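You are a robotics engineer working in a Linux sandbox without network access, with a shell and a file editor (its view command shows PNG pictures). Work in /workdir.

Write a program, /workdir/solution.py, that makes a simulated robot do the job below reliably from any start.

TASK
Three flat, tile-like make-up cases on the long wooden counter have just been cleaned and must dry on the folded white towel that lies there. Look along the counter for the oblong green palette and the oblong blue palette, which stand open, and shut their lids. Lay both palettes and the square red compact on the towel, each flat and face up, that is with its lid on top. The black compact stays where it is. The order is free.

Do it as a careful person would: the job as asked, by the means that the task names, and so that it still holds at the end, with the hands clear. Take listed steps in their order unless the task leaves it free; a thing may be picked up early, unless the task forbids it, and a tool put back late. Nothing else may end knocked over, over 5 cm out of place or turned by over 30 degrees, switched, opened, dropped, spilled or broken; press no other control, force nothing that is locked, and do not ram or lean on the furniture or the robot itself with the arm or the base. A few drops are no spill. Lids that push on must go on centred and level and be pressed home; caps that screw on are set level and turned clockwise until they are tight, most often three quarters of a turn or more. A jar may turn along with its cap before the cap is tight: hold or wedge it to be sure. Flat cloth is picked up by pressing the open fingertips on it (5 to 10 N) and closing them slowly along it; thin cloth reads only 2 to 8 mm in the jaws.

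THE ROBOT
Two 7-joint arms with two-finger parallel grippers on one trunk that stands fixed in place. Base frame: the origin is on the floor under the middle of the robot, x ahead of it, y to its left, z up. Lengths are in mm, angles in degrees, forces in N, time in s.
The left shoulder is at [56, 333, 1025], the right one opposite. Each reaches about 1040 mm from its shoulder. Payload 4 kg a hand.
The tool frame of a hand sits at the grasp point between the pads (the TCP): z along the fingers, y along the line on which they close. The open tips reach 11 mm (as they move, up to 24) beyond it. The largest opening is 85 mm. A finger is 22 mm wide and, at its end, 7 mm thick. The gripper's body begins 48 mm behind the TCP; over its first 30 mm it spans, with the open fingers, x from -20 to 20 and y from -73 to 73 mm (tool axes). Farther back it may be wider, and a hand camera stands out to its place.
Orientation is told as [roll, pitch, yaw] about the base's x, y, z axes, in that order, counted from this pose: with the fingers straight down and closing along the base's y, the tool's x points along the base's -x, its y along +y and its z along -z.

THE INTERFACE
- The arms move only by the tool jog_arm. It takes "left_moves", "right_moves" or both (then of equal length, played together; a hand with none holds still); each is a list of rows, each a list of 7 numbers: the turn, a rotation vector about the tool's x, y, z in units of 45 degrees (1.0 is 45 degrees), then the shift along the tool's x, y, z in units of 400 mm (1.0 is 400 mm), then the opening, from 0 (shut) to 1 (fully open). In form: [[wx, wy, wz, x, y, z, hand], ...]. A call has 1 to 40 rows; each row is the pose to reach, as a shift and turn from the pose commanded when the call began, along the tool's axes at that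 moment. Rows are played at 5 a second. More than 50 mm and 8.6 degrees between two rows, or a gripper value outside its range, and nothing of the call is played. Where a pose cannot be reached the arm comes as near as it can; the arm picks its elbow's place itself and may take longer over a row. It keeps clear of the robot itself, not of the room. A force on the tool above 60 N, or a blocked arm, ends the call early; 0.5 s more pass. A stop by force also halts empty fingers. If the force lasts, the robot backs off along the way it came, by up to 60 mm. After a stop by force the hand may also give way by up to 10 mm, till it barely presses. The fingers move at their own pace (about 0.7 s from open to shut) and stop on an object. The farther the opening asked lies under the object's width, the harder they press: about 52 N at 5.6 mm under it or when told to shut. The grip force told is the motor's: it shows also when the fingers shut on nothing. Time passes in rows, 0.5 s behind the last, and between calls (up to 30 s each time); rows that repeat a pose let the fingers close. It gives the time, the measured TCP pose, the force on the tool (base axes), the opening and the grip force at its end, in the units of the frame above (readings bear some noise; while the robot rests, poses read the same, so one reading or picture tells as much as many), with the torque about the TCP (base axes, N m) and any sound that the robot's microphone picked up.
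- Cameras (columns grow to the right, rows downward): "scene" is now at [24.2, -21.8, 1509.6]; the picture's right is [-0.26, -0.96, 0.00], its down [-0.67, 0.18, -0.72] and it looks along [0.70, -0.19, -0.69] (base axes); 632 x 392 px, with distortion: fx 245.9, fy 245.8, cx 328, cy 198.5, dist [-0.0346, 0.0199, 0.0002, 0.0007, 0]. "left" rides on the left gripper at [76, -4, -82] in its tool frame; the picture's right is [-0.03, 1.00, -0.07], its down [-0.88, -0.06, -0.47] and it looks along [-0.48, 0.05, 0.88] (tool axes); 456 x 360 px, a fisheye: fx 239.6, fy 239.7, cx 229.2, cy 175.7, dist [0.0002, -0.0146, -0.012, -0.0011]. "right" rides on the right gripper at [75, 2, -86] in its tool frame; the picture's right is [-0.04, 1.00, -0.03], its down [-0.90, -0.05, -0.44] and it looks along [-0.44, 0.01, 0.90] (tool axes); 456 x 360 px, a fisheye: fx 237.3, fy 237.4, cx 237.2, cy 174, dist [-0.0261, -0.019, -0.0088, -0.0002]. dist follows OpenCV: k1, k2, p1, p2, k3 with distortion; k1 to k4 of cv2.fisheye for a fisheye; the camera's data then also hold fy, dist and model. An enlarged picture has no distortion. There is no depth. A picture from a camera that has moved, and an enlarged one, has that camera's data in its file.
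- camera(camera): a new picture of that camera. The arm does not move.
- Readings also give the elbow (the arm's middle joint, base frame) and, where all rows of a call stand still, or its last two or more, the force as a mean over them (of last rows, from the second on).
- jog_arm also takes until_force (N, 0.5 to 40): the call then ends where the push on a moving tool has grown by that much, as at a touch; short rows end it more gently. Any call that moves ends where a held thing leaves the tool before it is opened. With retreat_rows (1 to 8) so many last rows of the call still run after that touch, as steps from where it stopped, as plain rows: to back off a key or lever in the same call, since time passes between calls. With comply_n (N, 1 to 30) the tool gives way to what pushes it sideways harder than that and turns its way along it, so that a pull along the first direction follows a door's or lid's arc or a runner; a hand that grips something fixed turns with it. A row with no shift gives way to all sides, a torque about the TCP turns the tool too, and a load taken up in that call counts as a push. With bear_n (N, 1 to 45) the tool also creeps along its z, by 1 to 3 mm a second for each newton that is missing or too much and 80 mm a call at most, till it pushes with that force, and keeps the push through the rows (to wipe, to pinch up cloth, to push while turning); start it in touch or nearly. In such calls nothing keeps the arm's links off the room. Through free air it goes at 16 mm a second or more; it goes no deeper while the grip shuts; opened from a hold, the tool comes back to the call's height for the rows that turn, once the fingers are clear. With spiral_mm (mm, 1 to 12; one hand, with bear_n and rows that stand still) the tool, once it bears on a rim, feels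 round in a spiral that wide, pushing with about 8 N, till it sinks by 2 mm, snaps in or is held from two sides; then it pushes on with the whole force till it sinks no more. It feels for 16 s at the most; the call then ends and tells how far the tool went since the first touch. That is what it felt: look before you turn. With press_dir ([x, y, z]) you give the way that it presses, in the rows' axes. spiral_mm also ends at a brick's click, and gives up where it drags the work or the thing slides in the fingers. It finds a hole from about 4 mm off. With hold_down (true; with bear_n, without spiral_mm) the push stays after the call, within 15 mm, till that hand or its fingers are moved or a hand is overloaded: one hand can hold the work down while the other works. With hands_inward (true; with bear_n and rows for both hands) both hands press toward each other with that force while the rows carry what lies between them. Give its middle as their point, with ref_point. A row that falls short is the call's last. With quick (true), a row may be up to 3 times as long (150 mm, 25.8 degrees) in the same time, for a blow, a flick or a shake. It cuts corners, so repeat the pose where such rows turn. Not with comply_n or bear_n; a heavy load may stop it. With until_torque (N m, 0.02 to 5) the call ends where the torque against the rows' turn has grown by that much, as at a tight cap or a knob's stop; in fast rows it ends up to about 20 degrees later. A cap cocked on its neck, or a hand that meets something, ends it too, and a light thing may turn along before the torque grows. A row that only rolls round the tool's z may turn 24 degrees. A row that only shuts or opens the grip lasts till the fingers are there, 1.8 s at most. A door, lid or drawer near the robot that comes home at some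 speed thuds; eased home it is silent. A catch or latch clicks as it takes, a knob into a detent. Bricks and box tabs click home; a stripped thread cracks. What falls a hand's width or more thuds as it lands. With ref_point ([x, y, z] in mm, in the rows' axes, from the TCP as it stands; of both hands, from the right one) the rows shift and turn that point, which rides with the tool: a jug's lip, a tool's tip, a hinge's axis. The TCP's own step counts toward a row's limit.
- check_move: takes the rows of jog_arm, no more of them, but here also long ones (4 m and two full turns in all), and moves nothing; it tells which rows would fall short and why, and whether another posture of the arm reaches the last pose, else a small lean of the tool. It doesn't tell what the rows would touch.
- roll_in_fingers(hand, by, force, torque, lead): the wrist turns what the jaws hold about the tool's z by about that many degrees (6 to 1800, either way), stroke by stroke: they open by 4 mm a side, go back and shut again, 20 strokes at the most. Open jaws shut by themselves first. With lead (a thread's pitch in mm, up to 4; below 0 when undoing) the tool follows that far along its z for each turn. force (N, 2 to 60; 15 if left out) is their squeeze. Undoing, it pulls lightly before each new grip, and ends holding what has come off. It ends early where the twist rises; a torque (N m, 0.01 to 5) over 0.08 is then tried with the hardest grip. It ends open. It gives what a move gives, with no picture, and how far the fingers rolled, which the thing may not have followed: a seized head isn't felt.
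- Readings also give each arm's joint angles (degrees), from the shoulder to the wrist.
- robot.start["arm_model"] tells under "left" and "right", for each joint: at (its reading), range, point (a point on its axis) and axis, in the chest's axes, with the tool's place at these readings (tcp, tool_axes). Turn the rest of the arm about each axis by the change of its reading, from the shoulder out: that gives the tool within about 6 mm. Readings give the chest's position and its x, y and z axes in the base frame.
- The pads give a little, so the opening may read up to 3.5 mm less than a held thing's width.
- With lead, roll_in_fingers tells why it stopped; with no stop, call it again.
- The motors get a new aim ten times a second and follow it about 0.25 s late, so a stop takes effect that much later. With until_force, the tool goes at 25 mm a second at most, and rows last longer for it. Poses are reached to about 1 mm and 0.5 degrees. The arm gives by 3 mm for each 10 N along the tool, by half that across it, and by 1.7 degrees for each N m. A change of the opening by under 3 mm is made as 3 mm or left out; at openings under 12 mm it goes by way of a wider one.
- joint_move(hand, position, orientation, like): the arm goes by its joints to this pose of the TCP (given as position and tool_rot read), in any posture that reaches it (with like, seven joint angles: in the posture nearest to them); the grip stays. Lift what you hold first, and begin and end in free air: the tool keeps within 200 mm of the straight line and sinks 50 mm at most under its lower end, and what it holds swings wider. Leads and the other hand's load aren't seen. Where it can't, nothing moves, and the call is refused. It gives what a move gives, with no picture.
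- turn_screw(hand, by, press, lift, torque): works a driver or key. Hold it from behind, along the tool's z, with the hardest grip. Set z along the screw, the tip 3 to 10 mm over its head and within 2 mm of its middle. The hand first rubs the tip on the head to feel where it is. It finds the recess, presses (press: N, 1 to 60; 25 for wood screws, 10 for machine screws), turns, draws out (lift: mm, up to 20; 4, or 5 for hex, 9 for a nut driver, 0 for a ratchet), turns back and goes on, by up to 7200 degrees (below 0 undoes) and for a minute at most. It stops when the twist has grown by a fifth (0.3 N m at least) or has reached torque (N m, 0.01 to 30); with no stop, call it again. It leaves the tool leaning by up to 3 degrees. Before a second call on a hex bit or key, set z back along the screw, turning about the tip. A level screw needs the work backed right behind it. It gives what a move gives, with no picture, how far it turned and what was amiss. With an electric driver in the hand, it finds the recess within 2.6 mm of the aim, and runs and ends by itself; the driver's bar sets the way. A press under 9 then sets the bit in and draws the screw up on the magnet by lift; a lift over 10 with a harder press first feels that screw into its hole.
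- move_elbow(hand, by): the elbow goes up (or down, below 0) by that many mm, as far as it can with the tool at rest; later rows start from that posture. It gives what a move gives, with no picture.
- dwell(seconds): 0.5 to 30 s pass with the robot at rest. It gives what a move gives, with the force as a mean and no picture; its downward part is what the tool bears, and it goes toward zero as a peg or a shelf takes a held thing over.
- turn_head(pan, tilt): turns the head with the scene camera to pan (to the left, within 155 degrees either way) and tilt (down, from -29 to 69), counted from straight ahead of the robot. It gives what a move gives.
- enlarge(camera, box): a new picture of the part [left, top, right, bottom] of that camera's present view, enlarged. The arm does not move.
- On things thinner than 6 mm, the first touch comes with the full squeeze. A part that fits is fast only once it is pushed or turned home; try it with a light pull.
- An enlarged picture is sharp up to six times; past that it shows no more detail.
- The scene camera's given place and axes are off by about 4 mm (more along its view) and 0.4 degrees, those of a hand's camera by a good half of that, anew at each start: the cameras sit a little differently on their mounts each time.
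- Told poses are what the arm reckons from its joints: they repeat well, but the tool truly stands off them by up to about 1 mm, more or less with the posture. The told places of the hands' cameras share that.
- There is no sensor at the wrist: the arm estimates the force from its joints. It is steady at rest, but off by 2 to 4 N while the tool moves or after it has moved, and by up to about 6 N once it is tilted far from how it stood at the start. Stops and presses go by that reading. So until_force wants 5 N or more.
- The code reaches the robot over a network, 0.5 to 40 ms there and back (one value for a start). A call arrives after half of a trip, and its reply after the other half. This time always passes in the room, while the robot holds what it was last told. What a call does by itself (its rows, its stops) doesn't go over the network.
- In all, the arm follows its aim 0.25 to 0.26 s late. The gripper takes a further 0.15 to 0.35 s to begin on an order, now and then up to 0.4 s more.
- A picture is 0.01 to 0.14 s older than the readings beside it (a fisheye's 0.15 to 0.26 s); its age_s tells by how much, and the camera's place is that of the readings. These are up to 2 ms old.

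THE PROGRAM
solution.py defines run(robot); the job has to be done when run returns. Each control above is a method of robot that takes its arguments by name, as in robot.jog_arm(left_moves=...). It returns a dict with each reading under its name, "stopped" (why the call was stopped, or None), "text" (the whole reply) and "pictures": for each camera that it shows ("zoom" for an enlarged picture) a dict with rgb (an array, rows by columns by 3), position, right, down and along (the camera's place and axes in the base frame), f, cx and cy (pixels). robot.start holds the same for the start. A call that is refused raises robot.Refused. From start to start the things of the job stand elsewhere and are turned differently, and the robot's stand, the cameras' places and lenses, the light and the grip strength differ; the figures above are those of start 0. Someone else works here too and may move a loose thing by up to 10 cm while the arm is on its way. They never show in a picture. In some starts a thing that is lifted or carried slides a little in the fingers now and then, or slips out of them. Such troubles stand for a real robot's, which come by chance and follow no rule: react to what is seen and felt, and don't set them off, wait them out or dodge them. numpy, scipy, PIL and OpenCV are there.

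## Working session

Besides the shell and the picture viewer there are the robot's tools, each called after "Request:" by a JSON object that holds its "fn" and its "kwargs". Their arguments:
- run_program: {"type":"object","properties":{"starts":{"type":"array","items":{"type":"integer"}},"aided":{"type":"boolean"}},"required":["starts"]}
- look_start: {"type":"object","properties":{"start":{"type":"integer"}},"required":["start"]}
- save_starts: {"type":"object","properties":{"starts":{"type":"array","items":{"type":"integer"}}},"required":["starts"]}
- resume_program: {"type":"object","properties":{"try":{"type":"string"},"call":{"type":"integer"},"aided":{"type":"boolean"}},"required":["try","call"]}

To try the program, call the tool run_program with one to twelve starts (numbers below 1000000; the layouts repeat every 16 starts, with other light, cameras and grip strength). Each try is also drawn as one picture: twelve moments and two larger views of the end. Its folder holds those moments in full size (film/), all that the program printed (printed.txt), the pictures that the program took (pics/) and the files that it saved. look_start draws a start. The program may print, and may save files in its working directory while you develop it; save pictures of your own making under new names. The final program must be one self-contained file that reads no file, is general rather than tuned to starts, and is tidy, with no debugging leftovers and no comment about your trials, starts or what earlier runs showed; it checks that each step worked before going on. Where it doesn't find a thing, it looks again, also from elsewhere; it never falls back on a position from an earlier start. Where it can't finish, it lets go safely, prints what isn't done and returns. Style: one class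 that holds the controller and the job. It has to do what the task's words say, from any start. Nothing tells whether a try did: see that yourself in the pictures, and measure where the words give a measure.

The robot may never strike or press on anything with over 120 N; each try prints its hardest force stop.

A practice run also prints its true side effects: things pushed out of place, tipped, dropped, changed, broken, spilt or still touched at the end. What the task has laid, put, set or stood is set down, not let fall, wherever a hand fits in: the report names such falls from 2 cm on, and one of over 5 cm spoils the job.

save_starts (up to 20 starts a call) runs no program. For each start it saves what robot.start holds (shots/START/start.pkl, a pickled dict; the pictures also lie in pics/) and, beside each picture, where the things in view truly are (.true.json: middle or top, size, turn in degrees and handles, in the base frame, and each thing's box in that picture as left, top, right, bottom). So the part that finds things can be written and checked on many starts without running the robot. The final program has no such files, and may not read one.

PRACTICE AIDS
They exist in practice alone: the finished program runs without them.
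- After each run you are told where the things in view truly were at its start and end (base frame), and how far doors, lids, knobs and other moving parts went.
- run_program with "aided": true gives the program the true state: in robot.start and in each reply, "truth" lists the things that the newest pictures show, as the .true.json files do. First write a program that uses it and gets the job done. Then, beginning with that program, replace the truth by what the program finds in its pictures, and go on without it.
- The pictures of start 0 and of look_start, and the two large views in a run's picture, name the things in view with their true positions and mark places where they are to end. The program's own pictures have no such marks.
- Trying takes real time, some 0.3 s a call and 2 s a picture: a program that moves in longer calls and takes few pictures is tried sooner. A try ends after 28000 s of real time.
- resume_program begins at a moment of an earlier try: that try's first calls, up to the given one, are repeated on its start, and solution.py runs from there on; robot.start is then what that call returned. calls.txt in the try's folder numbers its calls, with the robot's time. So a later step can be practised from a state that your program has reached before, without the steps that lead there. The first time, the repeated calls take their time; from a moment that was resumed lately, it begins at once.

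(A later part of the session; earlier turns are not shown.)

```bash
cd /workdir && cat dev/p2_vision.py
```

```text
# ------------------------------------------------------------------ vision

def camera_axes(picture):
    return np.array([picture["right"], picture["down"], picture["along"]], float).T


def make_view(picture):
    """A view from an enlarged picture, balanced on the wood or else on the towel."""
    rgb = cv2.GaussianBlur(np.asarray(picture["rgb"], np.float32), (0, 0), 0.8)
    red, blue = chroma(rgb)
    wood = (red > 0.05) & (red < 0.65) & (blue < 0.02) & (red - blue > 0.3) & (rgb[..., 1] > 40)
    if wood.mean() > 0.15:
        rgb *= WOOD / np.median(rgb[wood], axis=0)
    else:
        rgb *= WHITE / (np.percentile(rgb, 70, axis=(0, 1)) + 1)
    return View(np.array(picture["position"], float), camera_axes(picture), picture["f"],
                np.array([picture["cx"], picture["cy"]]), rgb, np.zeros(rgb.shape[:2], bool))


def project(view, points):
    local = (points - view.origin) @ view.axes
    return local[..., :2] / np.maximum(local[..., 2:], 1.0) * view.f + view.centre


def depth(view, points):
    return (points - view.origin) @ view.axes[:, 2]


def on_plane(view, pixels, z):
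    """Where the rays through pixels meet the level plane at height z."""
    slopes = (np.asarray(pixels, float) - view.centre) / view.f
    rays = slopes @ view.axes[:, :2].T + view.axes[:, 2]
    return view.origin + rays * (z - view.origin[2]) / np.minimum(rays[..., 2:], -1e-3)


def pixels_per_mm(view, point):
    return view.f / max(depth(view, point), 30.0)


def pixel_grid(view):
    rows, columns = view.hidden.shape
    return grid(np.arange(rows), np.arange(columns))[..., ::-1]


def sample(image, pixels, outside=np.nan, order=1):
    return ndimage.map_coordinates(np.asarray(image, np.float32), [pixels[..., 1], pixels[..., 0]],
                                   order=order, cval=outside)


def visible(view, image):
    """An image with NaN wherever the robot is in the way."""
    return np.where(view.hidden, np.nan, image).astype(np.float32)


def paint(image, pixels, value=1):
    """Fill the convex hull of some pixels."""
    hull = cv2.convexHull(np.round(np.clip(pixels, -1e4, 1e4) * 8).astype(np.int32))
    cv2.fillConvexPoly(image, hull, value, shift=3)


def cover(view, solids):
    """The pixels that convex solids, each given as points, cover."""
    mask = np.zeros(view.hidden.shape, np.uint8)
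    for points in solids:
        ahead = points[depth(view, points) > 20]
        if len(ahead):
            paint(mask, project(view, ahead))
    return mask > 0


def silhouette(view, shape, margin=0.0):
    return cover(view, [box_points(box._replace(half=box.half + margin), SURFACE) for box in shape])


def chroma(rgb):
    logs = np.log(rgb + 10)
    return logs[..., 0] - logs[..., 1], logs[..., 2] - logs[..., 1]


def likeness(view, name):
    """How well each pixel matches the colour of a thing, from 0 to 1."""
    red, blue = chroma(view.rgb)
    saturation, brightness = np.hypot(red, blue), view.rgb.mean(axis=-1)
    if name == TOWEL:
        return visible(view, ramp(saturation, 0.32, 0.2) * ramp(brightness, 30, 70))
    hue, tolerance, full = HUES[name]
    off_hue = np.abs(wrap(bearing((red, blue)) - hue))
    return visible(view, ramp(off_hue, tolerance + 12, tolerance) * ramp(saturation, full / 2, full)
                   * ramp(brightness, 190, 130))


def bare_wood(view):
    red, blue = chroma(view.rgb)
    return ((red > 0.15) & (red < 0.55) & (blue > -0.56) & (blue < -0.14) & (red + blue > -0.19)
            & (view.rgb[..., 1] > 18))


def darkness(view):
    return ramp(np.log(view.rgb[..., :2].mean(axis=-1) + 5), np.log(170), np.log(40))


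def edge_image(view, colour):
    """An image that steps down from a case to its surroundings."""
    foreign = np.minimum(0.6 * darkness(view) + 0.6 * ~bare_wood(view), 1)
    return (0.25 * colour + 0.75 * np.maximum(colour, foreign)).astype(np.float32)


def outline(view, shape):
    """Samples of the outline of some boxes: for each, box coordinates and outward pixel normals."""
    covered = silhouette(view, shape).astype(np.float32)
    spacing = np.median(shape[0].half) / 10
    samples = []
    for box in shape:
        eye = (view.origin - box.centre) @ box.axes / box.half
        points, normals = [np.zeros((0, 3))], [np.zeros((0, 2))]
        for along, first, second in product(range(3), (-1, 1), (-1, 1)):
            i, j = (along + 1) % 3, (along + 2) % 3
            count = int(2 * box.half[along] / spacing) - 2
            if count < 2 or (eye[i] * first > 1) == (eye[j] * second > 1):
                continue
            local = np.zeros((count, 3))
            local[:, along] = np.linspace(-0.88, 0.88, count)
            local[:, i], local[:, j] = first, second
            pixels = project(view, box_points(box, local))
            normal = unit(pixels[-1] - pixels[0])[::-1] * [1, -1]
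            normal *= np.sign(normal @ (pixels[0] - project(view, box.centre)))
            outer = sample(covered, pixels + 3 * normal, outside=0, order=0) == 0
            points.append(local[outer])
            normals.append(np.tile(normal, (outer.sum(), 1)))
        samples.append((np.vstack(points), np.vstack(normals)))
    return samples


def outline_pixels(view, shape, samples):
    return project(view, np.vstack([box_points(box, local) for box, (local, _) in zip(shape, samples)]))


def find_edges(view, image, shape, reach):
    """Seek an edge up to reach mm to either side of the outline of some boxes.

    Returns the outline samples, their normals, each edge's offset in pixels and
    its strength (NaN where the outline can't be seen).
    """
    samples = outline(view, shape)
    normals = np.vstack([normal for _, normal in samples])
    span = max(round(reach * pixels_per_mm(view, shape[0].centre)), 2)
    steps = np.arange(-span - 2, span + 2.1, 0.5)
    lines = outline_pixels(view, shape, samples)[:, None] + steps[:, None] * normals[:, None]
    profiles = sample(image, lines)
    drops = profiles[:, :-8] - profiles[:, 8:]
    sharpness = drops + profiles[:, 3:-5] - profiles[:, 5:-3]
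    steps = steps[4:-4]
    best = np.argmax(np.nan_to_num(sharpness) * (1 - 0.3 * (steps / span) ** 2), axis=1)
    strength = drops[np.arange(len(best)), best]
    strength[np.isnan(drops[:, len(steps) // 2])] = np.nan
    return samples, normals, steps[best], strength


def fit_outline(view, image, shape_for, spreads, reaches):
    """The changes, of about the size of spreads, with which shape_for(changes) lies on edges."""
    steps = np.diag(np.array(spreads, float))
    change = np.zeros(len(steps))
    for reach in reaches:
        shape = shape_for(change @ steps)
        samples, normals, offsets, strength = find_edges(view, image, shape, reach)
        pixels = outline_pixels(view, shape, samples)
        nudged = [outline_pixels(view, shape_for(change @ steps + step / 100), samples) for step in steps]
        slopes = 100 * ((nudged - pixels) * normals).sum(axis=-1).T
        noise = max(0.3 * reach * pixels_per_mm(view, shape[0].centre), 0.8)
        update = np.zeros(len(steps))
        for _ in range(6):
            misfit = (offsets - slopes @ update) / noise
            weights = ramp(np.nan_to_num(strength), 0.08, 0.4) / (1 + misfit ** 2) / (2 * noise) ** 2
            weighted = slopes.T * weights
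            update = np.linalg.solve(weighted @ slopes + np.eye(len(steps)), weighted @ offsets - change)
        change += update
    return change @ steps


def refine(view, image, guess, spreads, reaches):
    """Fit the fields of a thing that are named in spreads; a case keeps its proportions."""
    def varied(changes):
        thing = guess._replace(**{field: getattr(guess, field) + change
                                  for field, change in zip(spreads, changes)})
        scale = 1 if guess.name == TOWEL else thing.width / guess.width
        return thing._replace(length=thing.length * scale, height=thing.height * scale)

    return varied(fit_outline(view, image, lambda changes: boxes(varied(changes)),
                              list(spreads.values()), reaches))


def support(view, image, thing, reach):
    """The share of a thing's visible outline that lies on edges; less if little is visible."""
    strength = find_edges(view, image, boxes(thing), reach)[3]
    seen = ~np.isnan(strength)
    return ramp(strength[seen], 0.08, 0.3).mean() * ramp(seen.mean(), 0.1, 0.35) if seen.any() else 0.0


def explained(view, colour, thing):
    """The share of its colour in and around a thing that lies within its outline."""
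    inside, around = (np.nansum(colour[silhouette(view, boxes(thing), margin)]) for margin in (2, 35))
    return inside / (around + 10)


def template(view, thing, corner, scale, size):
    """Masks of where a thing shows its own colour, and where its pans or mirror."""
    labels = np.zeros((size, size), np.uint8)
    parts = list(zip(boxes(thing), (1, -1)))
    hinge, lid = lid_frame(thing)
    if (view.origin - hinge) @ lid[:, 2] < 0:
        parts.reverse()
    for box, inside in parts:
        paint(labels, (project(view, box_points(box)) - corner) * scale, 1)
        if thing.lid > 0 and inside * (view.origin - box.centre) @ box.axes[:, 2] > box.half[2]:
            lining = CORNERS * [0.88, 0.78, 0] + [0, 0, inside]
            paint(labels, (project(view, box_points(box, lining)) - corner) * scale, 2)
    return (labels == 1).astype(np.float32), (labels == 2).astype(np.float32)


def match_shapes(view, colour, guesses, slack):
    """Slide guesses, all at one place, up to slack mm over a colour map: (score, thing) each."""
    first = guesses[0]
    cell = first.width / 40
    scale = 1 / (cell * pixels_per_mm(view, foot(first)))
    size, border = int(2.2 * first.length / cell), int(slack / cell)
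    middle = project(view, foot(first))
    corner = middle - size / 2 / scale
    steps = np.arange(-border, size + border) / scale
    patch = sample(colour, grid(steps, steps)[..., ::-1] + corner)
    on_body, on_lining = np.nan_to_num(patch - 0.3), np.nan_to_num(0.5 * patch - 0.02)
    matches = []
    for guess in guesses:
        body, lining = template(view, guess, corner, scale, size)
        scores = (cv2.matchTemplate(on_body, body, cv2.TM_CCORR)
                  + cv2.matchTemplate(on_lining, lining, cv2.TM_CCORR))
        _, score, _, at = cv2.minMaxLoc(scores)
        place = on_plane(view, middle + (np.array(at) - border) / scale, guess.z)
        matches.append((score * cell ** 2 / (first.length * first.width), shifted(guess, place - foot(guess))))
    return sorted(matches, reverse=True)


def lid_face(view, image, case, along, across):
    """Samples of an image on the outside of a lid, at shares of its length and width from its middle."""
    hinge, lid = lid_frame(case)
    local = grid(along * case.length, (across - 0.5) * case.width, [LID_THICKNESS])[:, :, 0]
    return sample(visible(view, image), project(view, hinge + local @ lid.T))


def plainness(view, case):
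    """0 if the straight edges of pans show where the outside of the lid should be, else 1."""
    hinge, lid = lid_frame(case)
    if unit(view.origin - hinge) @ lid[:, 2] < 0.45:
        return 1.0
    grey = lid_face(view, np.log(view.rgb.mean(axis=-1) + 20), case,
                    np.linspace(-0.42, 0.42, 36), np.linspace(-0.3, 0.3, 9))
    bends = np.sort(np.nan_to_num(np.diff(grey, 2, axis=0)), axis=1)
    return ramp(np.maximum([bends[:, 2] - 0.02, -bends[:, -3] - 0.02], 0).sum(), 1.3, 0.6)


def lacks_lettering(view, case):
    """Whether the top of a shut case is free of glare and yet shows none of the lid's lettering."""
    shares = np.linspace(-0.22, 0.22, 40)
    grey = lid_face(view, view.rgb[..., :2].min(axis=-1) + 30, case, shares, shares)
    if not np.median(grey) < 115:
        return False
    return np.percentile(np.abs(np.log(grey / ndimage.median_filter(grey, 15))), 95) < 0.16


def credibility(view, colour, case):
    """From 0 to 1: whether size, lid angle, darkness, colour and lid face are those of a case."""
    inside = silhouette(view, boxes(case)) & ~view.hidden
    if not inside.any() or (case.lid and not 12 < case.lid < 125):
        return 0.0
    return (ramp(abs(case.width / SIZES[case.name][1] - 1), 0.25, 0.15)
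            * ramp(np.mean(view.rgb[inside].mean(axis=-1) < 100), 0, 0.25)
            * ramp(colour[inside].mean(), 0.01, 0.05) * plainness(view, case))


def track_case(view, colour, image, guess, doubt=10):
    """A case fitted near a guess, with a rating from 0 to 1 of how well the picture agrees."""
    spreads = {"x": doubt, "y": doubt, "yaw": doubt, "width": doubt / 5, "lid": doubt if guess.lid else 0}
    case = refine(view, image, guess, spreads, (7, 5, 3, 2))
    return credibility(view, colour, case) * support(view, image, case, 1.5) * explained(view, colour, case), case


def check_case(view, case):
    """The (rating, case) that a view shows just where a case was measured before."""
    colour = likeness(view, case.name)
    return track_case(view, colour, edge_image(view, colour), case, doubt=3)


def fit_case(view, rough):
    """The best (rating, case) near a rough place, whatever its heading and lid angle."""
    colour = likeness(view, rough.name)
    image = edge_image(view, colour)
    guesses = [rough]
    for lid, keep in ((0, 2), (30, 2), (50, 3), (70, 2), (90, 3), (110, 3)):
        shapes = [rough._replace(yaw=yaw, lid=lid) for yaw in range(0, 360 if lid else 180, 12)]
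        guesses += [guess for _, guess in match_shapes(view, colour, shapes, 55)[:keep]]
    fits = [track_case(view, colour, image, guess) for guess in guesses]
    best = max(fit for fit in fits if fit[1].lid)[1]
    fits += [track_case(view, colour, image, best._replace(lid=best.lid + turn)) for turn in (-20, -10, 10, 20)]
    rating, case = max(fits, key=lambda fit: fit[0] * (1 if fit[1].lid else 1.1))
    cut_off = np.isnan(sample(view.hidden, project(view, box_points(boxes(case)[0])))).any()
    return rating * (0.7 if cut_off else 1), case


def turned_to_tab(view, case):
    """A shut case with the heading that puts its front at the side where the gold tab shows."""
    def gold_at_front(other):
        local = grid(np.arange(-6, 7), np.arange(-4, 2) - other.width / 2, [other.height + LID_THICKNESS])
        return np.nansum(sample(gold, project(view, foot(other) + local @ about_z(other.yaw).T)))

    red, blue = chroma(view.rgb)
    gold = visible(view, ramp(-blue - red, 0.1, 0.4) * ramp(-blue, 0.2, 0.4))
    turns = (0, 90, 180, 270) if case.name == RED else (0, 180)
    return max((shifted(case, 0, turn) for turn in turns), key=gold_at_front)


def colour_spots(view, name, places, count):
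    """The places (one for each pixel, NaN if ruled out) with the most of a thing's colour around."""
    colour = np.nan_to_num(likeness(view, name)) * np.isfinite(places[..., 0])
    if colour.sum() < 10:
        return []
    length, width, _ = SIZES[name]
    window = max(int(width * pixels_per_mm(view, np.nanmedian(places, axis=(0, 1)))), 3)
    blur = partial(ndimage.uniform_filter, size=window, mode="constant")
    density = blur(blur(colour)) * np.isfinite(places[..., 0])
    spots = []
    while len(spots) < count and density.max() > 0.008:
        spots.append(places[np.unravel_index(density.argmax(), density.shape)])
        density[np.linalg.norm(places - spots[-1], axis=-1) < 1.1 * length] = 0
    return spots


def fit_towel(view, rough, measure):
    """The best (rating, towel) near a rough place; with measure its size is fitted too."""
    colour = likeness(view, TOWEL)
    guesses = [rough]
    for slack in (150, 60):
        shapes = [guesses[-1]._replace(yaw=yaw) for yaw in range(0, 180, 6)]
        guesses.append(match_shapes(view, colour, shapes, slack)[0][1])
    spreads = {"x": 20, "y": 20, "yaw": 8, **({"length": 15, "width": 10, "height": 2} if measure else {})}
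    fits = [refine(view, colour, guess, spreads, (25, 15, 10, 8)) for guess in guesses]
    return max((support(view, colour, towel, 8) * explained(view, colour, towel), towel) for towel in fits)


def mount_error(views, tool, opening):
    """How far, in the tool's axes, a hand's camera sits from its told place.

    The views show its own fingertips before different backgrounds; tool is the pose of the last.
    """
    half = np.array([FINGER_BREADTH, FINGER_THICKNESS, 20]) / 2
    centres = np.array([[0, side * (opening / 2 + half[1]), tip_reach(opening) - half[2]] for side in (-1, 1)])

    def fingertips(error):
        return [Box(tool.position + tool.axes @ (centre - error), tool.axes, half) for centre in centres]

    image = ramp(np.max([view.rgb[..., 0] for view in views], axis=0), 190, 50)
    return fit_outline(views[-1], image, fingertips, (2.5, 2.5, 2.5), (6, 4, 2, 1))


def plane_height(first, second, heights):
    """The height at which the wood grain of two views coincides, and how well it does."""
    def grain(view):
        grey = np.log(view.rgb.mean(axis=-1) + 10)
        detail = np.clip(grey - cv2.GaussianBlur(grey, (0, 0), 4), -0.1, 0.1)
        return visible(view, np.where(bare_wood(view), detail, np.nan))

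    here, there = grain(first)[::3, ::3], grain(second)
    pixels, here = pixel_grid(first)[::3, ::3][~np.isnan(here)], here[~np.isnan(here)]
    scores = []
    for z in heights:
        other = sample(there, project(second, on_plane(first, pixels, z)))
        both = ~np.isnan(other)
        scores.append(np.corrcoef(here[both], other[both])[0, 1] if both.sum() > 500 else 0)
    return heights[int(np.argmax(scores))], max(scores)


def front_edge(view, z):
    """Two points (x, y) of the counter's front edge, from a view down onto it, and how clear it is."""
    xs = view.origin[0] + np.arange(-330, 0, 2.0)
    ys = view.origin[1] + np.arange(-300, 300, 5.0)
    wood = visible(view, bare_wood(view))
    lines = []
    for slope in np.arange(-0.35, 0.35, 0.005):
        places = grid(xs, ys, [z])[:, :, 0]
        places[..., 0] += slope * (ys - view.origin[1])
        strip = sample(wood, project(view, places))
        rise = np.nansum(strip[4:] - strip[:-4], axis=1) + np.nansum(strip[3:-1] - strip[1:-3], axis=1)
        lines.append((rise.max() / (2 * len(ys)), places[rise.argmax() + 2, [30, -30], :2].tolist()))
    return max(lines)[::-1]
```

```bash
cd /workdir && cat dev/p1_geometry.py; cat dev/p4_dev.py; cat dev/ed.py
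```

```text
"""Shut the green and blue palettes and lay them and the red compact on the towel.

The head camera finds the things and the hand cameras measure them, by fitting
box models to their outlines. A palette slides away if its lid is merely pushed,
so the lid is pinched and swung half way down before it is pressed home. A shut
case is taken by its sides and set down on a free spot of the towel. After each
step the case is looked at again, and its next step follows from what is seen.

Lengths are in mm, angles in degrees, forces in N; places are in the base frame.
"""
from collections import namedtuple
from functools import partial
from itertools import product

import cv2
import numpy as np
from scipy import ndimage
from scipy.spatial.transform import Rotation

# A case or the towel: middle of its underside, heading of its length, size, and
# lid angle. The hinge runs along the length, on the left of that heading.
Thing = namedtuple("Thing", "name x y z yaw length width height lid")
Box = namedtuple("Box", "centre axes half")
Pose = namedtuple("Pose", "position axes")
Arm = namedtuple("Arm", "shoulder upper fore hand")
# A pinhole picture with balanced colours; hidden marks where the robot is in the way.
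View = namedtuple("View", "origin axes f centre rgb hidden")

UP = np.array([0.0, 0.0, 1.0])
FINGERS_DOWN = np.diag([-1.0, 1.0, -1.0])
SIDES = {"left": 1, "right": -1}
OTHER_HAND = {"left": "right", "right": "left"}
GREEN, BLUE, RED, TOWEL = "green palette", "blue palette", "red compact", "towel"
CASES = (GREEN, BLUE, RED)

# Rough length, width and height (of a case: without its lid) that fits start from.
SIZES = {GREEN: (110, 60, 8), BLUE: (110, 60, 8), RED: (68, 68, 9), TOWEL: (370, 250, 87)}
# Hue, hue tolerance and full saturation in log-chroma space.
HUES = {GREEN: (195, 30, 0.22), BLUE: (112, 42, 0.25), RED: (22, 12, 0.6)}
WOOD = np.array([190.0, 140.0, 105.0], np.float32)
WHITE = 235.0
LID_THICKNESS = 5.0
TAB_LENGTH = 5.0

FULL_OPENING = 85.0
FINGER_BREADTH = 22.0
FINGER_THICKNESS = 7.5
PINCH_OPENING = 28.0
PINCH_DEPTH = 16.0    # how far the fingertips reach over the edge of a lid
PUSH_INSET = 10.0     # how far from its front edge a lid is pushed
STAND_OFF = 50.0      # from this far off the hand takes its last look and goes straight in
HOVER_HEIGHT = 225.0  # of an empty hand above the counter

CORNERS = np.array(list(product((-1.0, 1.0), repeat=3)))
SURFACE = np.array(list(product(np.linspace(-1, 1, 7), np.linspace(-1, 1, 5), (-1.0, 1.0))))
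# Weights that turn the eight corners of a solid into a lattice of points within it.
LATTICE = np.array([np.prod(1 + CORNERS * point, axis=1) / 8
                    for point in product(np.linspace(-1, 1, 4), repeat=3)])


# ---------------------------------------------------------------- geometry

def wrap(angle, period=360):
    return (angle + period / 2) % period - period / 2


def sin(angle):
    return np.sin(np.radians(angle))


def cos(angle):
    return np.cos(np.radians(angle))


def acos(value):
    return np.degrees(np.arccos(np.clip(value, -1, 1)))


def bearing(vector):
    return np.degrees(np.arctan2(vector[1], vector[0]))


def unit(vector):
    return vector / max(np.linalg.norm(vector), 1e-9)


def about_x(angle):
    c, s = cos(angle), sin(angle)
    return np.array([[1, 0, 0], [0, c, -s], [0, s, c]])


def about_y(angle):
    c, s = cos(angle), sin(angle)
    return np.array([[c, 0, s], [0, 1, 0], [-s, 0, c]])


def about_z(angle):
    c, s = cos(angle), sin(angle)
    return np.array([[c, -s, 0], [s, c, 0], [0, 0, 1]])


def ramp(value, zero_at, one_at):
    return np.clip((value - zero_at) / (one_at - zero_at), 0, 1)


def grid(*ranges):
    return np.stack(np.meshgrid(*ranges, indexing="ij"), axis=-1)


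def rough_thing(name, place):
    return Thing(name, *place, 0, *SIZES[name], 0)


def foot(thing):
    return np.array([thing.x, thing.y, thing.z])


def shifted(thing, shift, turn=0):
    x, y, z = foot(thing) + shift
    return thing._replace(x=x, y=y, z=z, yaw=thing.yaw + turn)


def apart(first, second):
    return np.hypot(first.x - second.x, first.y - second.y)


def stages(start, end, count):
    """A case at even steps of its way from one state to another."""
    return [Thing(start.name, *values) for values in np.linspace(start[1:], end[1:], count + 1)[1:]]


def lid_frame(case):
    """Middle of the hinge; x runs along it, the lid lies along -y, z is its outside."""
    axes = about_z(case.yaw)
    hinge = foot(case) + axes @ [0, case.width / 2, case.height]
    return Pose(hinge, axes @ about_x(-case.lid))


def boxes(thing):
    """The body of a thing and, for a case, its lid."""
    half = np.array([thing.length, thing.width, thing.height]) / 2
    parts = [Box(foot(thing) + UP * half[2], about_z(thing.yaw), half)]
    if thing.name != TOWEL:
        hinge, axes = lid_frame(thing)
        half = np.array([half[0], half[1], LID_THICKNESS / 2])
        parts.append(Box(hinge + axes @ [0, -half[1], half[2]], axes, half))
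    return parts


def box_points(box, local=CORNERS):
    return box.centre + (local * box.half) @ box.axes.T


def box_distance(box, points):
    """Distance of points from a box, negative inside it."""
    beyond = np.abs((points - box.centre) @ box.axes) - box.half
    return np.linalg.norm(np.maximum(beyond, 0), axis=-1) + np.minimum(beyond.max(axis=-1), 0)


def inset(thing, points):
    """How far points lie within the edges of a thing, seen from above."""
    local = np.abs((points - foot(thing)) @ about_z(thing.yaw))
    return np.minimum(thing.length / 2 - local[..., 0], thing.width / 2 - local[..., 1])


# ------------------------------------------------------------ arm and hand

def arm_of(start, hand):
    model = start["arm_model"][hand]
    shoulder, elbow, wrist = np.array(model["point"], float)[[1, 3, 5]]
    lengths = np.linalg.norm([elbow - shoulder, wrist - elbow, model["tcp"] - wrist], axis=1)
    return Arm(start["chest position"] + shoulder @ np.array(start["chest axes"]), *lengths)


def tool_pose(readings, hand):
    turn = Rotation.from_euler("xyz", readings[hand + "_tool_rot"], degrees=True)
    return Pose(np.array(readings[hand + "_position"], float), turn.as_matrix() @ FINGERS_DOWN)


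def hand_axes(heading, lean=0):
    """Fingers down and the camera toward heading; with lean the fingers point that way too."""
    return about_z(heading + 180) @ FINGERS_DOWN @ about_y(lean)


def backed_off(pose, distance):
    return Pose(pose.position - distance * pose.axes[:, 2], pose.axes)


def raised(pose, height):
    return Pose(pose.position + height * UP, pose.axes)


def tilt_and_twist(arm, pose):
    """The hand's tilt (a rotation vector), and its camera's turn from facing away from the shoulder."""
    tilt = unit(np.cross(-UP, pose.axes[:, 2])) * acos(-pose.axes[2, 2])
    camera_side = Rotation.from_rotvec(-np.radians(tilt)).apply(pose.axes[:, 0])
    return tilt, wrap(bearing(camera_side) - bearing(pose.position - arm.shoulder))


def between(arm, start, end, step):
    """Poses at most step mm apart from start to end; the wrist never turns past its stop."""
    def coordinates(pose):
        tilt, twist = tilt_and_twist(arm, pose)
        return np.r_[pose.position, tilt, twist + bearing(pose.position - arm.shoulder)]

    first, last = coordinates(start), coordinates(end)
    shift, turn = np.linalg.norm((last - first)[:3]), np.linalg.norm((last - first)[3:])
    count = int(max(shift / step, turn / min(step / 2, 6))) + 1
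    return [Pose(row[:3], Rotation.from_rotvec(np.radians(row[3:6])).as_matrix() @ hand_axes(row[6]))
            for row in np.linspace(first, last, count + 1)[1:]]


def posture(arm, pose):
    """With the elbow up: the arm's spare length, the wrist's bend, and how much of that is downward."""
    line = backed_off(pose, arm.hand).position - arm.shoulder
    span, along = np.linalg.norm(line), unit(line)
    across = unit(UP - along * along[2])
    dip = acos((arm.fore ** 2 + span ** 2 - arm.upper ** 2) / (2 * arm.fore * span))
    forearm, below = along * cos(dip) - across * sin(dip), -along * sin(dip) - across * cos(dip)
    return arm.upper + arm.fore - span, acos(forearm @ pose.axes[:, 2]), 90 - acos(below @ pose.axes[:, 2])


def overreach(arm, pose):
    """By about how many mm a pose overstretches the arm or overbends its wrist."""
    spare, bend, _ = posture(arm, pose)
    return max(20 - spare, 4 * (bend - 109), 0)


def strain(arm, pose):
    """The cost of a pose that is out of reach, or in which the wrist is nearly straight or wound up."""
    twist = abs(tilt_and_twist(arm, pose)[1])
    return (10 * overreach(arm, pose) + crowding(posture(arm, pose)[2] - 6, 18)
            + 0.1 * max(twist - 70, 0) + 10 * max(twist - 140, 0))


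def within_reach(arm, pose):
    """A pose in free air, drawn toward the shoulder as far as need be."""
    inward = unit((arm.shoulder - pose.position) * [1, 1, 0])
    nearer = [Pose(pose.position + distance * inward, pose.axes) for distance in range(0, 400, 5)]
    return next((other for other in nearer if overreach(arm, other) == 0), nearer[-1])


def tip_reach(opening):
    """How far the fingertips, which swing on an arc, stand beyond the TCP."""
    return np.sqrt(57.5 ** 2 - (opening / 2 - 5.7) ** 2) - 33


def low_tip(opening):
    """The point, in the tool's frame, between the tips' edges that are lowest when the hand leans."""
    return np.array([-FINGER_BREADTH / 2, 0, tip_reach(opening)])


def tip_height(pose, opening):
    return (pose.position + pose.axes @ low_tip(opening))[2]


def hand_solids(pose, opening):
    """Points that fill the convex pieces of a hand; the last two are its camera and wrist."""
    tip, pad = tip_reach(opening), opening / 2
    # Cuts through a finger from tip to palm: z, half breadth, inner y, outer y.
    cuts = [(tip, 11, pad, pad + 8), (tip - 36, 12, pad, pad + 14), (tip - 47, 19, pad, pad + 31),
            (tip - 68, 20, pad / 2, pad / 2 + 49), (tip - 90, 20, 0, pad / 6 + 63)]
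    solids = [[(x * breadth, side * y, z) for z, breadth, *ys in pair for y in ys for x in (-1, 1)]
              for side in (-1, 1) for pair in zip(cuts, cuts[1:])]
    solids += [list(product(*bounds)) for bounds in (
        ((-20, 20), (-43, 43), (-78, -48)), ((-38, 38), (-43, 43), (-150, -70)),
        ((55, 100), (-20, 20), (-150, -68)), ((-48, 82), (-48, 48), (-260, -150)))]
    return pose.position + LATTICE @ np.array(solids) @ pose.axes.T


def hover_pose(arm, place, level):
    """The pose from which the hand's camera looks down on a place."""
    axes = hand_axes(bearing(place - arm.shoulder), 20)
    sight = axes @ [0.1, 0, 1]
    height = max(level + HOVER_HEIGHT - place[2], 0.75 * HOVER_HEIGHT)
    return within_reach(arm, Pose(place + sight * height / sight[2], axes))


def pinch_pose(case, side, lean, offset):
    """The fingertips on both faces of the lid, offset from the middle of its edge."""
    hinge, lid = lid_frame(case)
    axes = lid @ [[side, 0, 0], [0, 0, 1], [0, -side, 0]] @ about_y(lean)
    tips = hinge + lid @ [offset, PINCH_DEPTH - case.width, LID_THICKNESS / 2]
    return backed_off(Pose(tips, axes), tip_reach(LID_THICKNESS))


def straightened(case, angle):
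    """A case whose lid has been turned forward by jaws that keep its edge in place."""
    slide = (case.width - PINCH_DEPTH / 3) * (cos(case.lid - angle) - cos(case.lid))
    return shifted(case, about_z(case.yaw) @ [0, slide, 0])._replace(lid=case.lid - angle)


def push_pose(case, turn, lean, inward=PUSH_INSET):
    """The front edge of the shut fingertips on the lid, inward from the lid's front edge."""
    hinge, lid = lid_frame(case)
    axes = hand_axes(case.yaw + turn, lean)
    contact = hinge + lid @ [0, inward - case.width, LID_THICKNESS]
    tips = contact + about_z(case.yaw) @ [0, FINGER_THICKNESS, 0]
    return Pose(tips - axes @ (low_tip(0) * [lean > 0, 1, 1]), axes)


def drag_pose(case, turn, lean):
    """Both fingertips on the middle of a shut case."""
    axes = hand_axes(case.yaw + turn, lean)
    return Pose(foot(case) + (case.height + LID_THICKNESS) * UP - axes @ low_tip(PINCH_OPENING), axes)


def grasp_opening(case):
    return min(case.width + 24, FULL_OPENING)


def grasp_pose(case, turn, lean, offset):
    """The open fingertips on the ground at both sides of a shut case, offset from its middle."""
    axes = hand_axes(case.yaw + turn, lean)
    tips = foot(case) + about_z(case.yaw) @ offset - about_z(case.yaw + turn) @ [0.4 * FINGER_BREADTH, 0, 0]
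    return Pose(tips - axes @ low_tip(grasp_opening(case)), axes)


def at_other_end(hold, offset, case):
    """A hold that is offset from the middle of a case, moved as far to the other side."""
    return hold(shifted(case, -2 * about_z(case.yaw) @ offset))


def crowding(clearance, wanted):
    """The cost of having less clearance than wanted: 100 at a touch."""
    return 100 * max(1 - clearance / wanted, 0) ** 2


def cheapest(options, further_costs):
    """The best of (cost, option) pairs, once all of further_costs(option) are added."""
    best = (np.inf, None)
    for total, option in sorted(options, key=lambda pair: pair[0]):
        if total >= best[0]:
            break
        for cost in further_costs(option):
            total += cost
            if total >= best[0]:
                break
        else:
            best = (total, option)
    return best


# ===================== development wrapper (not part of the final file)
import pickle as _pk, time as _time, traceback as _tb
_REC = []
_J = {}
def truth_things(T):
    out={}
    for o in T or []:
        if o['name']=='folded bath towel' and 'corners' in o:
            c=np.array(o['corners']); e=[c[1]-c[0],c[2]-c[1]]; e.sort(key=lambda v:-np.linalg.norm(v[:2]))
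            h=2*(o['top_z']-o['centre'][2])-1
            out[TOWEL]=Thing(TOWEL,*o['centre'][:2],o['top_z']-h,bearing(e[0])%180,np.linalg.norm(e[0][:2]),np.linalg.norm(e[1][:2]),h,0)
    bases=[o for o in T or [] if o['name'] in('eye shadow palette','powder compact')]
    for n in CASES:
        lid=[o for o in T or [] if o['name'].startswith(n.split()[0]) and 'pivot' in o]
        bs=[b for b in bases if (b['name']=='powder compact')==(n==RED)]
        if not bs: continue
        if lid:
            b=min(bs,key=lambda b:np.linalg.norm(np.subtract(b['centre'],lid[0]['pivot'])))
            if np.linalg.norm(np.subtract(b['centre'],lid[0]['pivot']))>42: continue
        elif n==RED: b=bs[0]
        else: continue
        out[n]=Thing(n,*b['centre'][:2],b['foot_top_z'][0],b.get('yaw',0),*b['size'],lid[0]['now'] if lid else 0)
    return out
def _err(c):
    t=truth_things(_J.get('truth')).get(c.name)
    if t is None: return _s(c)
    m=180 if c.name==TOWEL else 360 if c.lid>0 and t.lid>5 else (90 if c.name==RED else 180)
    return '%s err(%.1f %.1f %.1f y%.1f W%.1f l%.1f/%.0f)'%(c.name[:3],c.x-t.x,c.y-t.y,c.z-t.z,wrap(c.yaw-t.yaw,m),c.width-t.width,c.lid-t.lid,t.lid)+(' L%.1f top%.1f'%(c.length-t.length,c.height+c.z-t.height-t.z) if c.name==TOWEL else '')
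def _s(v):
    if isinstance(v,Thing): return '%s(%.0f %.0f %.0f y%.0f W%.1f l%.0f)'%(v.name[:3],v.x,v.y,v.z,v.yaw,v.width,v.lid)
    if isinstance(v,partial): return v.func.__name__+str(list(v.keywords.values()))
    if isinstance(v,Pose): return str(np.round(v.position,1))
    if isinstance(v,View): return 'view'
    if isinstance(v,(tuple,list)): return '['+' '.join(_s(x) for x in v[:4])+']'
    if isinstance(v,np.ndarray): return str(np.round(v,1))
    if isinstance(v,float): return '%.2f'%v
    if callable(v): return 'fn'
    return str(v)[:70]
def _log(*a):
    _J['log'].write('%6.1f #%d p%d %s\n'%(_J['job'].readings['clock'],_J['n'],len(_REC)-1,' '.join(str(x) for x in a))); _J['log'].flush()
def _trace(name):
    f=getattr(CaseJob,name)
    def g(self,*a,**k):
        plan=name.startswith('plan')
        if plan and _J.get('inplan'): return f(self,*a,**k)
        _J['inplan']=plan; t=_time.process_time(); _J['quiet']=name=='sightings'
        try: r=f(self,*a,**k)
        except RuntimeError as e: _log('!!',name,e); raise
        finally: _J['inplan']=_J['quiet']=False
        r0=r
        if name=='find': r=r[0]
        _log(name,_s(a[0]) if a and not plan else '','->',('['+' '.join(_err(c) for c in r)+']') if name=='sightings' else _err(r) if name in('find','confirm') else _s(r),'(%.1fs)'%(_time.process_time()-t) if plan or name=='sightings' else '')
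        if name=='find' and not r.lid:
            t=truth_things(_J.get('truth')).get(r.name)
            if t and abs(wrap(t.yaw-r.yaw))>20: _log('!! TAB wrong',t.yaw,r.yaw)
        return r0
    setattr(CaseJob,name,g)
for _n in 'set_level pass_over find confirm plan_swing plan_push plan_grasp plan_drag plan_spot feel swing_lid push_lid latch_lid touch_lid drag pick_up carry lay_on_towel'.split(): _trace(_n)
_sight=CaseJob.sightings
def _sight2(self,name,views):
    it=_sight(self,name,views)
    while True:
        _J['quiet']=True; t=_time.process_time(); c=next(it,None); _J['quiet']=False
        if c is None: return
        _log('sighting',_s(c),'(%.1fs)'%(_time.process_time()-t)); yield c
CaseJob.sightings=_sight2
_call=CaseJob.call
def _call2(self,control,**k):
    r=_call(self,control,**k); _J['n']+=1
    if control=='enlarge':
        _J['truth']=r.get('truth'); p=dict(r['pictures']['zoom']); p['rgb']=cv2.imencode('.png',p['rgb'])[1]
        _REC.append(dict(cam=k['camera'],pic=p,truth=r.get('truth'),fits=[],st={a:b for a,b in self.readings.items() if a not in('pictures','truth','text','arm_model')}))
    elif control=='jog_arm':
        h=self.hand
        _log('  jog',h[0],len(k[h+'_moves']),k.get('until_force','bear%s'%k['bear_n'] if 'bear_n' in k else ''),r[h+'_position'],r[h+'_tool_rot'],'F',r[h+'_ft_force'],'w',r[h+'_opening'],'g%.0f'%r[h+'_finger_force'],'q',[round(q) for q in r[h+'_joint angles']],('STOP '+r['stopped'][:90]) if r['stopped'] else '',r.get('heard') or '')
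    return r
CaseJob.call=_call2
def _wrapfit(name):
    f=globals()[name]
    def g(view,*a,**k):
        if _J.get('infit'): return f(view,*a,**k)
        _J['infit']=True
        try: r=f(view,*a,**k)
        finally: _J['infit']=False
        if not _J.get('quiet'):
            if name in('fit_case','track_case','fit_towel'):
                _log(name,'%.2f'%r[0],_err(r[1]))
                _REC[-1]['fits'].append((name,tuple([x for x in a if isinstance(x,Thing)][0]),r[0],tuple(r[1]))); _REC[-1]['origin']=view.origin; _REC[-1]['hidden']=np.packbits(view.hidden)
            else: _log(name,_s(r))
        return r
    globals()[name]=g
for _n in 'fit_case track_case fit_towel mount_error plane_height front_edge'.split(): _wrapfit(_n)
def run(robot):
    _REC.clear(); job=CaseJob(robot); _J.update(job=job,n=0,log=open('log.txt','w'),truth=None)
    try: job.run()
    except Exception: print(_tb.format_exc()[-900:])
    finally:
        _pk.dump(dict(pics=_REC,room=None if job.room is None else (job.room==0).sum(2).astype(np.uint8),level=job.level,edge=job.edge,mount=job.mount_errors),open('data.pkl','wb'))
        print('clock',job.readings['clock'],'calls',_J['n'],'pics',len(_REC))
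def sub(path,*pairs):
    path='/workdir/dev/'+path; s=open(path).read()
    for a,b in zip(pairs[::2],pairs[1::2]):
        assert s.count(a)==1,(s.count(a),a)
        s=s.replace(a,b)
    open(path,'w').write(s)
def redef(path,name,text):
    """replace a def (function or method) by text"""
    import re
    path='/workdir/dev/'+path; L=open(path).read().split('\n')
    idx=[i for i,l in enumerate(L) if re.match(r'( {4})?def %s\('%name,l)]; assert len(idx)==1,(name,idx)
    i=idx[0]; ind=len(L[i])-len(L[i].lstrip()); j=i+1
    while j<len(L) and (not L[j].strip() or len(L[j])-len(L[j].lstrip())>ind): j+=1
    k=j
    while not L[k-1].strip(): k-=1
    L[i:(k if text else j)]=text.strip('\n').split('\n') if text else []
    open(path,'w').write('\n'.join(L))
```

```bash
cd /workdir && sed -n 305,480p dev/p3_job.py
```

```text
            rough = case._replace(z=self.ground(foot(case)))
            self.hover(foot(rough), aside)
            view = self.hand_view(foot(rough), 130)
            rating, seen = fit_case(view, rough)
            misaimed = apart(seen, rough) > 45 or seen.z != self.ground(foot(seen))
            looks.append((rating * (0.7 if misaimed else 1), seen, view))
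            rating, case, view = max(looks, key=agreement)
            needed = 3 if self.in_doubt(case) else 2 if abs(case.lid - expected.lid) > 25 else 1
            if rating <= hopeless or (rating >= convincing and len(looks) >= needed):
                break
        return rating, case if case.lid else turned_to_tab(view, case), view

    def find(self, name):
        """Look for a case until a fit convinces, or else settle for the best one: (case, view)."""
        last, fair = self.cases.pop(name, None), []
        for rough in self.places_to_look(name, last):
            rating, case, view = self.inspect(rough)
            if rating > (0.55 if last and apart(case, last) < 130 else 0.75):
                break
            if rating > 0.55:
                fair.append((rating, case))
        else:
            if not fair:
                raise RuntimeError("it was not found")
            _, case, view = self.inspect(max(fair)[1])
        self.unmapped.append(view)
        self.cases[name] = case
        return case, view

    def lies_face_down(self, case, view):
        if case.lid or not lacks_lettering(view, case):
            return False
        self.hover(foot(case), (-60, 80))
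        return lacks_lettering(self.hand_view(foot(case), 130), case)

    def in_doubt(self, case):
        return self.doubted is not None and apart(self.doubted, case) < 8

    def confirm(self, case):
        """Measure a case once more from close by, as it may have been moved meanwhile."""
        rating, seen = check_case(self.hand_view(foot(case) + 15 * UP, 95), case)
        found_again, self.doubted = self.in_doubt(case), None
        if rating > 0.5 and max(apart(seen, case), abs(seen.yaw - case.yaw)) < (16 if rating > 0.85 else 8):
            return seen._replace(length=case.length, width=case.width)
        if found_again:
            return case     # several other views agree on it, so it is this view that is poor
        self.doubted = case
        raise RuntimeError("it is not where it was")

    def map_clutter(self):
        """Update the map of other things: whatever stands where no view has shown bare wood."""
        if self.voxels is None:
            self.voxels = grid(np.arange(300, 1100, 10), np.arange(-1000, 1000, 10),
                               self.level + np.arange(8, 200, 10))
            self.seen_free, self.seen_blocked = np.zeros((2, *self.voxels.shape[:3]), bool)
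            self.unmapped += self.overview + self.first_views
        for view in self.unmapped:
            wood = ndimage.maximum_filter(ndimage.minimum_filter(ndimage.median_filter(bare_wood(view), 3), 13), 9)
            known = silhouette(view, self.obstacles(), 14)
            labels = sample(np.select([view.hidden, wood, known], [0, 1, 0], 2),
                            project(view, self.voxels), outside=0, order=0)
            self.seen_free |= labels == 1
            self.seen_blocked |= labels == 2
        self.unmapped = []
        filled = self.seen_blocked & ~self.seen_free & (self.beyond_edge(self.voxels) > 20)
        self.room = 10 * ndimage.distance_transform_edt(~np.logical_and.accumulate(filled, axis=2))

    # ---- planning

    def obstacles(self, but=()):
        return [box for thing in (self.towel, *self.cases.values()) if thing.name not in but
                for box in boxes(thing)]

    def crowding_at(self, points, but, wanted=12):
        """The cost of some points' nearness to all things but those named."""
        nearest = min((box_distance(box, points).min() for box in self.obstacles(but)), default=wanted)
        cells = (points.reshape(-1, 3) - self.voxels[0, 0, 0]).T / 10
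        room = ndimage.map_coordinates(self.room, cells, order=1, mode="nearest").min()
        return crowding(nearest, wanted) + crowding(room, 25)

    def hand_cost(self, pose, opening, *but):
        """The cost of a pose of the hand: 0 if it is easy to reach and clear of all but the things named."""
        return strain(self.arm, pose) + self.crowding_at(hand_solids(pose, opening), but)

    def approach_costs(self, pose, opening, *but):
        return (self.hand_cost(backed_off(pose, distance), opening, *but) for distance in (0, STAND_OFF))

    def plan_push(self, case):
        def costs(hold):
            return (self.hand_cost(hold(case._replace(lid=lid)), 0, case.name) for lid in (case.lid + 25, 0))

        return cheapest([(lean / 3, partial(push_pose, turn=turn, lean=lean))
                         for turn, lean in product((0, 180), (0, 15, 30))], costs)

    def plan_grasp(self, case, purpose=None):
        """Plan a grip on a shut case.

        To "lay" it, a good spot on the towel has to be in reach with that grip;
        to "pass" it, the grip has to leave room for the other hand, which then lays it.
        """
        def costs(hold):
            yield from self.approach_costs(hold(case), grasp_opening(case), case.name,
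                                           TOWEL if case.z > self.level else None)
            if purpose == "lay":
                yield max(self.plan_spot(case, hold, self.hand)[0] - 60, 0)
            elif purpose == "pass":
                taken = partial(at_other_end, hold, hold.keywords["offset"])
                yield max(self.plan_spot(case, taken, OTHER_HAND[self.hand])[0] - 60, 0)

        # The pads go beside the tab, or on the sides that have none; else on the tab itself.
        grips = [] if purpose == "pass" else [(25, turn, [0, -TAB_LENGTH / 2, 0]) for turn in (0, 180)]
        if case.name == RED:
            grips += [(0, turn, [0, -17 * sin(turn) * (purpose == "pass"), 0]) for turn in (90, 270)]
        else:
            grips += [(3 + x * cos(turn) / 8, turn, [x, 0, 0]) for turn, x in product((0, 180), (-24, 24))]
        return cheapest([(cost + extra, partial(grasp_pose, turn=turn, lean=lean, offset=offset))
                         for cost, turn, offset in grips for extra, lean in ((0, 22), (15, 32), (30, 8))], costs)

    def plan_slide(self, holds, lids, least=0):
        """Plan where to slide a case, by least mm or more, so that there is room to shut it and pick it up.

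        holds are (cost, hold, the case once it is held); lids are (cost, lid angle to end at).
        """
        def costs(option):
            hold, start, end = option
            yield crowding(self.beyond_edge(box_points(boxes(end)[0])).min(), 25)
            yield self.crowding_at(box_points(boxes(end)[0], SURFACE), [end.name], wanted=25)
            yield from self.approach_costs(hold(end), PINCH_OPENING, end.name)
            for case in stages(start, end, 5)[:-1]:
                points = np.vstack([box_points(box, SURFACE) for box in boxes(case)])
                yield (self.crowding_at(points, [case.name]) + self.hand_cost(hold(case), 10, case.name)) / 2
            yield self.plan_push(end)[0] if end.lid else 0
            yield self.plan_grasp(end._replace(lid=0))[0]

        steps = (-150, -110, -75, -45, -20, 0, 20, 45, 75, 110, 150)
        slides = [(0.25 * np.hypot(x, y) + 0.25 * abs(turn), [x, y, 0], turn)
                  for x, y, turn in product(steps, steps, range(-80, 81, 20)) if np.hypot(x, y) >= least]
        return cheapest([(cost + effort + extra, (hold, start, shifted(start, shift, turn)._replace(lid=lid)))
                         for cost, hold, start in sorted(holds, key=lambda entry: entry[0])[:3]
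                         for effort, shift, turn in slides for extra, lid in lids], costs)

    def plan_swing(self, case):
        holds = []
        for side, lean in product((-1, 1), (0, 18, 36)):
            options = [(lean / 6 + abs(offset) / 4 + angle / 2,
                        (partial(pinch_pose, side=side, lean=lean, offset=offset), straightened(case, angle)))
                       for offset, angle in product((-32, 0, 32), (0, 12, 24))]
            cost, option = cheapest(
                options, lambda option: self.approach_costs(option[0](option[1]), PINCH_OPENING, case.name))
            holds.append((cost, *option))
        return self.plan_slide(holds, ((0, 48), (12, 56), (30, 64)))

    def plan_drag(self, case):
        holds = [partial(drag_pose, turn=turn, lean=lean) for turn, lean in product(range(0, 360, 90), (0, 25))]
        return self.plan_slide([(sum(self.approach_costs(hold(case), PINCH_OPENING, case.name)), hold, case)
                                for hold in holds], [(0, 0)], least=40)

    def plan_spot(self, case, hold, hand):
        """Plan a free spot on the towel for a held case: at the hand's end of it, or in the middle."""
        def costs(spot):
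            points = box_points(boxes(spot)[0], SURFACE)
            margin = inset(towel, points).min()
            gap = min((-inset(other, points).max() for other in others), default=np.inf)
            yield 4 * crowding(margin, 45) + 4 * crowding(gap, 40) + 1e4 * (min(margin, gap) < 10)
            pose = raised(hold(spot), 35)
            yield strain(self.arms[hand], pose)
            yield self.crowding_at(hand_solids(pose, grasp_opening(case)), [TOWEL, case.name])

        towel, side = self.towel, SIDES[hand]
        others = [other for other in self.cases.values() if other.name != case.name]
        more_to_bring = any(side * (other.y - towel.y) > 0 and not self.lies_on_towel(other) for other in others)
        options = []
        for along, across in product(np.linspace(-0.36, 0.36, 19), np.linspace(-0.3, 0.3, 11)):
            x, y, z = foot(towel) + about_z(towel.yaw % 180) @ [side * along * towel.length, across * towel.width,
                                                                towel.height - 2]
            detour = min(np.hypot((along - lane) * towel.length, across * towel.width) / 2 + 20 * spare
```

```bash
cd /workdir && cmp solution.py dev/final_v1.py && echo same; ls; ls runs 2>/dev/null | tail -20; cat dev/lib.py; cat dev/steps.sh; cat dev/bad.py; cat dev/fin.py
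```

```text
same
dev
pics
runs
shots
solution.py
start0
v
019_start84
019_start85
019_start86
020_start126409
020_start363841
020_start471939
020_start584250
020_start651784
020_start749152
020_start779703
020_start819989
020_start871830
020_start873810
020_start909659
020_start929812
021_start584250
021_start779703
022_start584250
023_start779703
024_start779703
import pickle,sys,glob,time,os
exec(open('/workdir/dev/p1_geometry.py').read()+open('/workdir/dev/p2_vision.py').read()+open('/workdir/dev/p3_job.py').read())
_d=open('/workdir/dev/p4_dev.py').read(); _J={}
exec(_d[_d.index('def truth_things'):_d.index('def _log')])
def load(run): return pickle.load(open(f'/workdir/runs/{run}/data.pkl','rb'))
def view_of(p):
    pic=dict(p['pic']); pic['rgb']=cv2.imdecode(pic['rgb'],1); v=make_view(pic)
    if 'origin' in p: v=v._replace(origin=p['origin'],hidden=np.unpackbits(p['hidden'])[:v.hidden.size].reshape(v.hidden.shape)>0)
    return v
def err(c,p): _J['truth']=p['truth']; return _err(c)
def draw(view,things,im=None,col=(255,255,0)):
    if im is None:
        im=np.clip(255*(view.rgb/280)**0.75,0,255).astype(np.uint8).copy()
        im[view.hidden]=im[view.hidden]//2+np.array([0,40,0],np.uint8)
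    for t in things:
        for b in boxes(t):
            p=project(view,box_points(b))
            for i in range(8):
                for k in(1,2,4):
                    if not i&k: cv2.line(im,tuple((np.clip(p[i],-3000,3000)*8).astype(int).tolist()),tuple((np.clip(p[i|k],-3000,3000)*8).astype(int).tolist()),col,1,cv2.LINE_AA,3)
    return im
def sheet(ims,cols,path='/workdir/v/a.png'):
    H=max(i.shape[0] for i in ims);W=max(i.shape[1] for i in ims)
    o=np.zeros((-(-len(ims)//cols)*H,min(cols,len(ims))*W,3),np.uint8)
    for k,i in enumerate(ims): o[k//cols*H:k//cols*H+i.shape[0],k%cols*W:k%cols*W+i.shape[1]]=i if i.ndim==3 else (np.nan_to_num(i.astype(float),nan=.15)*255).clip(0,255).astype(np.uint8)[...,None]
    cv2.imwrite(path,o[:,:,::-1])
def fake_job(run,seed=None):
    import types
    d=load(run); job=CaseJob(types.SimpleNamespace(start=pickle.load(open('/workdir/shots/0/start.pkl','rb')))); T={}
    for p in [p for p in d['pics'] if p['cam']=='scene'][:4]: T.update(truth_things(p['truth']))
    job.towel=T.pop(TOWEL); job.cases=T; job.level=T[GREEN].z; job.edge=d['edge']
    job.voxels=grid(np.arange(300,1100,10),np.arange(-1000,1000,10),job.level+np.arange(8,200,10))
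    job.room=10*ndimage.distance_transform_edt(np.arange(20)>=d['room'][...,None]); job.hand='left'
    return job
for d in runs/$1*; do echo ${d#runs/} $(grep -E '^ *[0-9.]+ #[0-9]+ p[0-9]+ (!! )?(swing_lid|push_lid|latch_lid|drag|lay_on_towel)' $d/log.txt | awk '{ if ($4=="!!") printf "!%s ", substr($5,1,5); else printf "%s:%s ", substr($4,1,5), substr($5,1,1)}'); done
exec(open('/workdir/dev/lib.py').read())
ims=[]; R={}
for run in sorted(os.path.basename(r) for a in sys.argv[1:] for r in glob.glob('/workdir/runs/'+a+'*')):
    d=load(run); last=None
    for i,p in enumerate(d['pics']):
        for kind,g,r,c in p['fits']:
            c=Thing(*c); t=truth_things(p['truth']).get(c.name)
            if kind=='fit_towel':
                if i<9: print(run,'%.2f'%r,err(c,p),np.round(d['edge'],2))
                continue
            if t is None or apart(t,Thing(*g))>120: R.setdefault('false',[]).append(r); continue
            m=360 if t.lid>10 else (90 if c.name==RED else 180)
            bad=apart(c,t)>3.5 or abs(wrap(c.yaw-t.yaw,m))>3 or abs(c.lid-t.lid)>5
            R.setdefault((kind,bad),[]).append(r)
            if (bad or r<.55) and last!=(c.name,kind,round(c.x/20)) and sum(x[0]==run for x in ims)<4:
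                last=(c.name,kind,round(c.x/20)); print('   ',len(ims),run,i,kind,'%.2f'%r,err(c,p)); v=view_of(p)
                ims.append((run,cv2.resize(draw(v,[c]),(330,330),interpolation=cv2.INTER_AREA)))
for k,v in R.items(): print(k,len(v),np.round(np.percentile(v,[0,10,50,100]),2))
if ims: sheet([x[1] for x in ims[:16]],4)
exec(open('/workdir/dev/lib.py').read())
for run in sorted(os.path.basename(r) for a in sys.argv[1:] for r in glob.glob('/workdir/runs/'+a+'*')):
    d=load(run); tw=None; out={}
    for p in d['pics']:
        T=truth_things(p['truth']); tw=T.get(TOWEL,tw)
        for n,t in T.items():
            if n==TOWEL or tw is None or inset(tw,foot(t))<0: continue
            o=[o for o in p['truth'] if o['name'] in('eye shadow palette','powder compact') and o['centre'][:2]==[t.x,t.y]][0]
            loc=(foot(t)-foot(tw))@about_z(tw.yaw)
            out[n]='%s tilt %s at(%.0f %.0f) dz %.0f m %.0f'%(n[:3],o.get('tilt'),loc[0],loc[1],o['centre'][2]-t.height/2-tw.z,inset(tw,box_points(boxes(t)[0])).min())
    print(run,' | '.join(out.values()))
```

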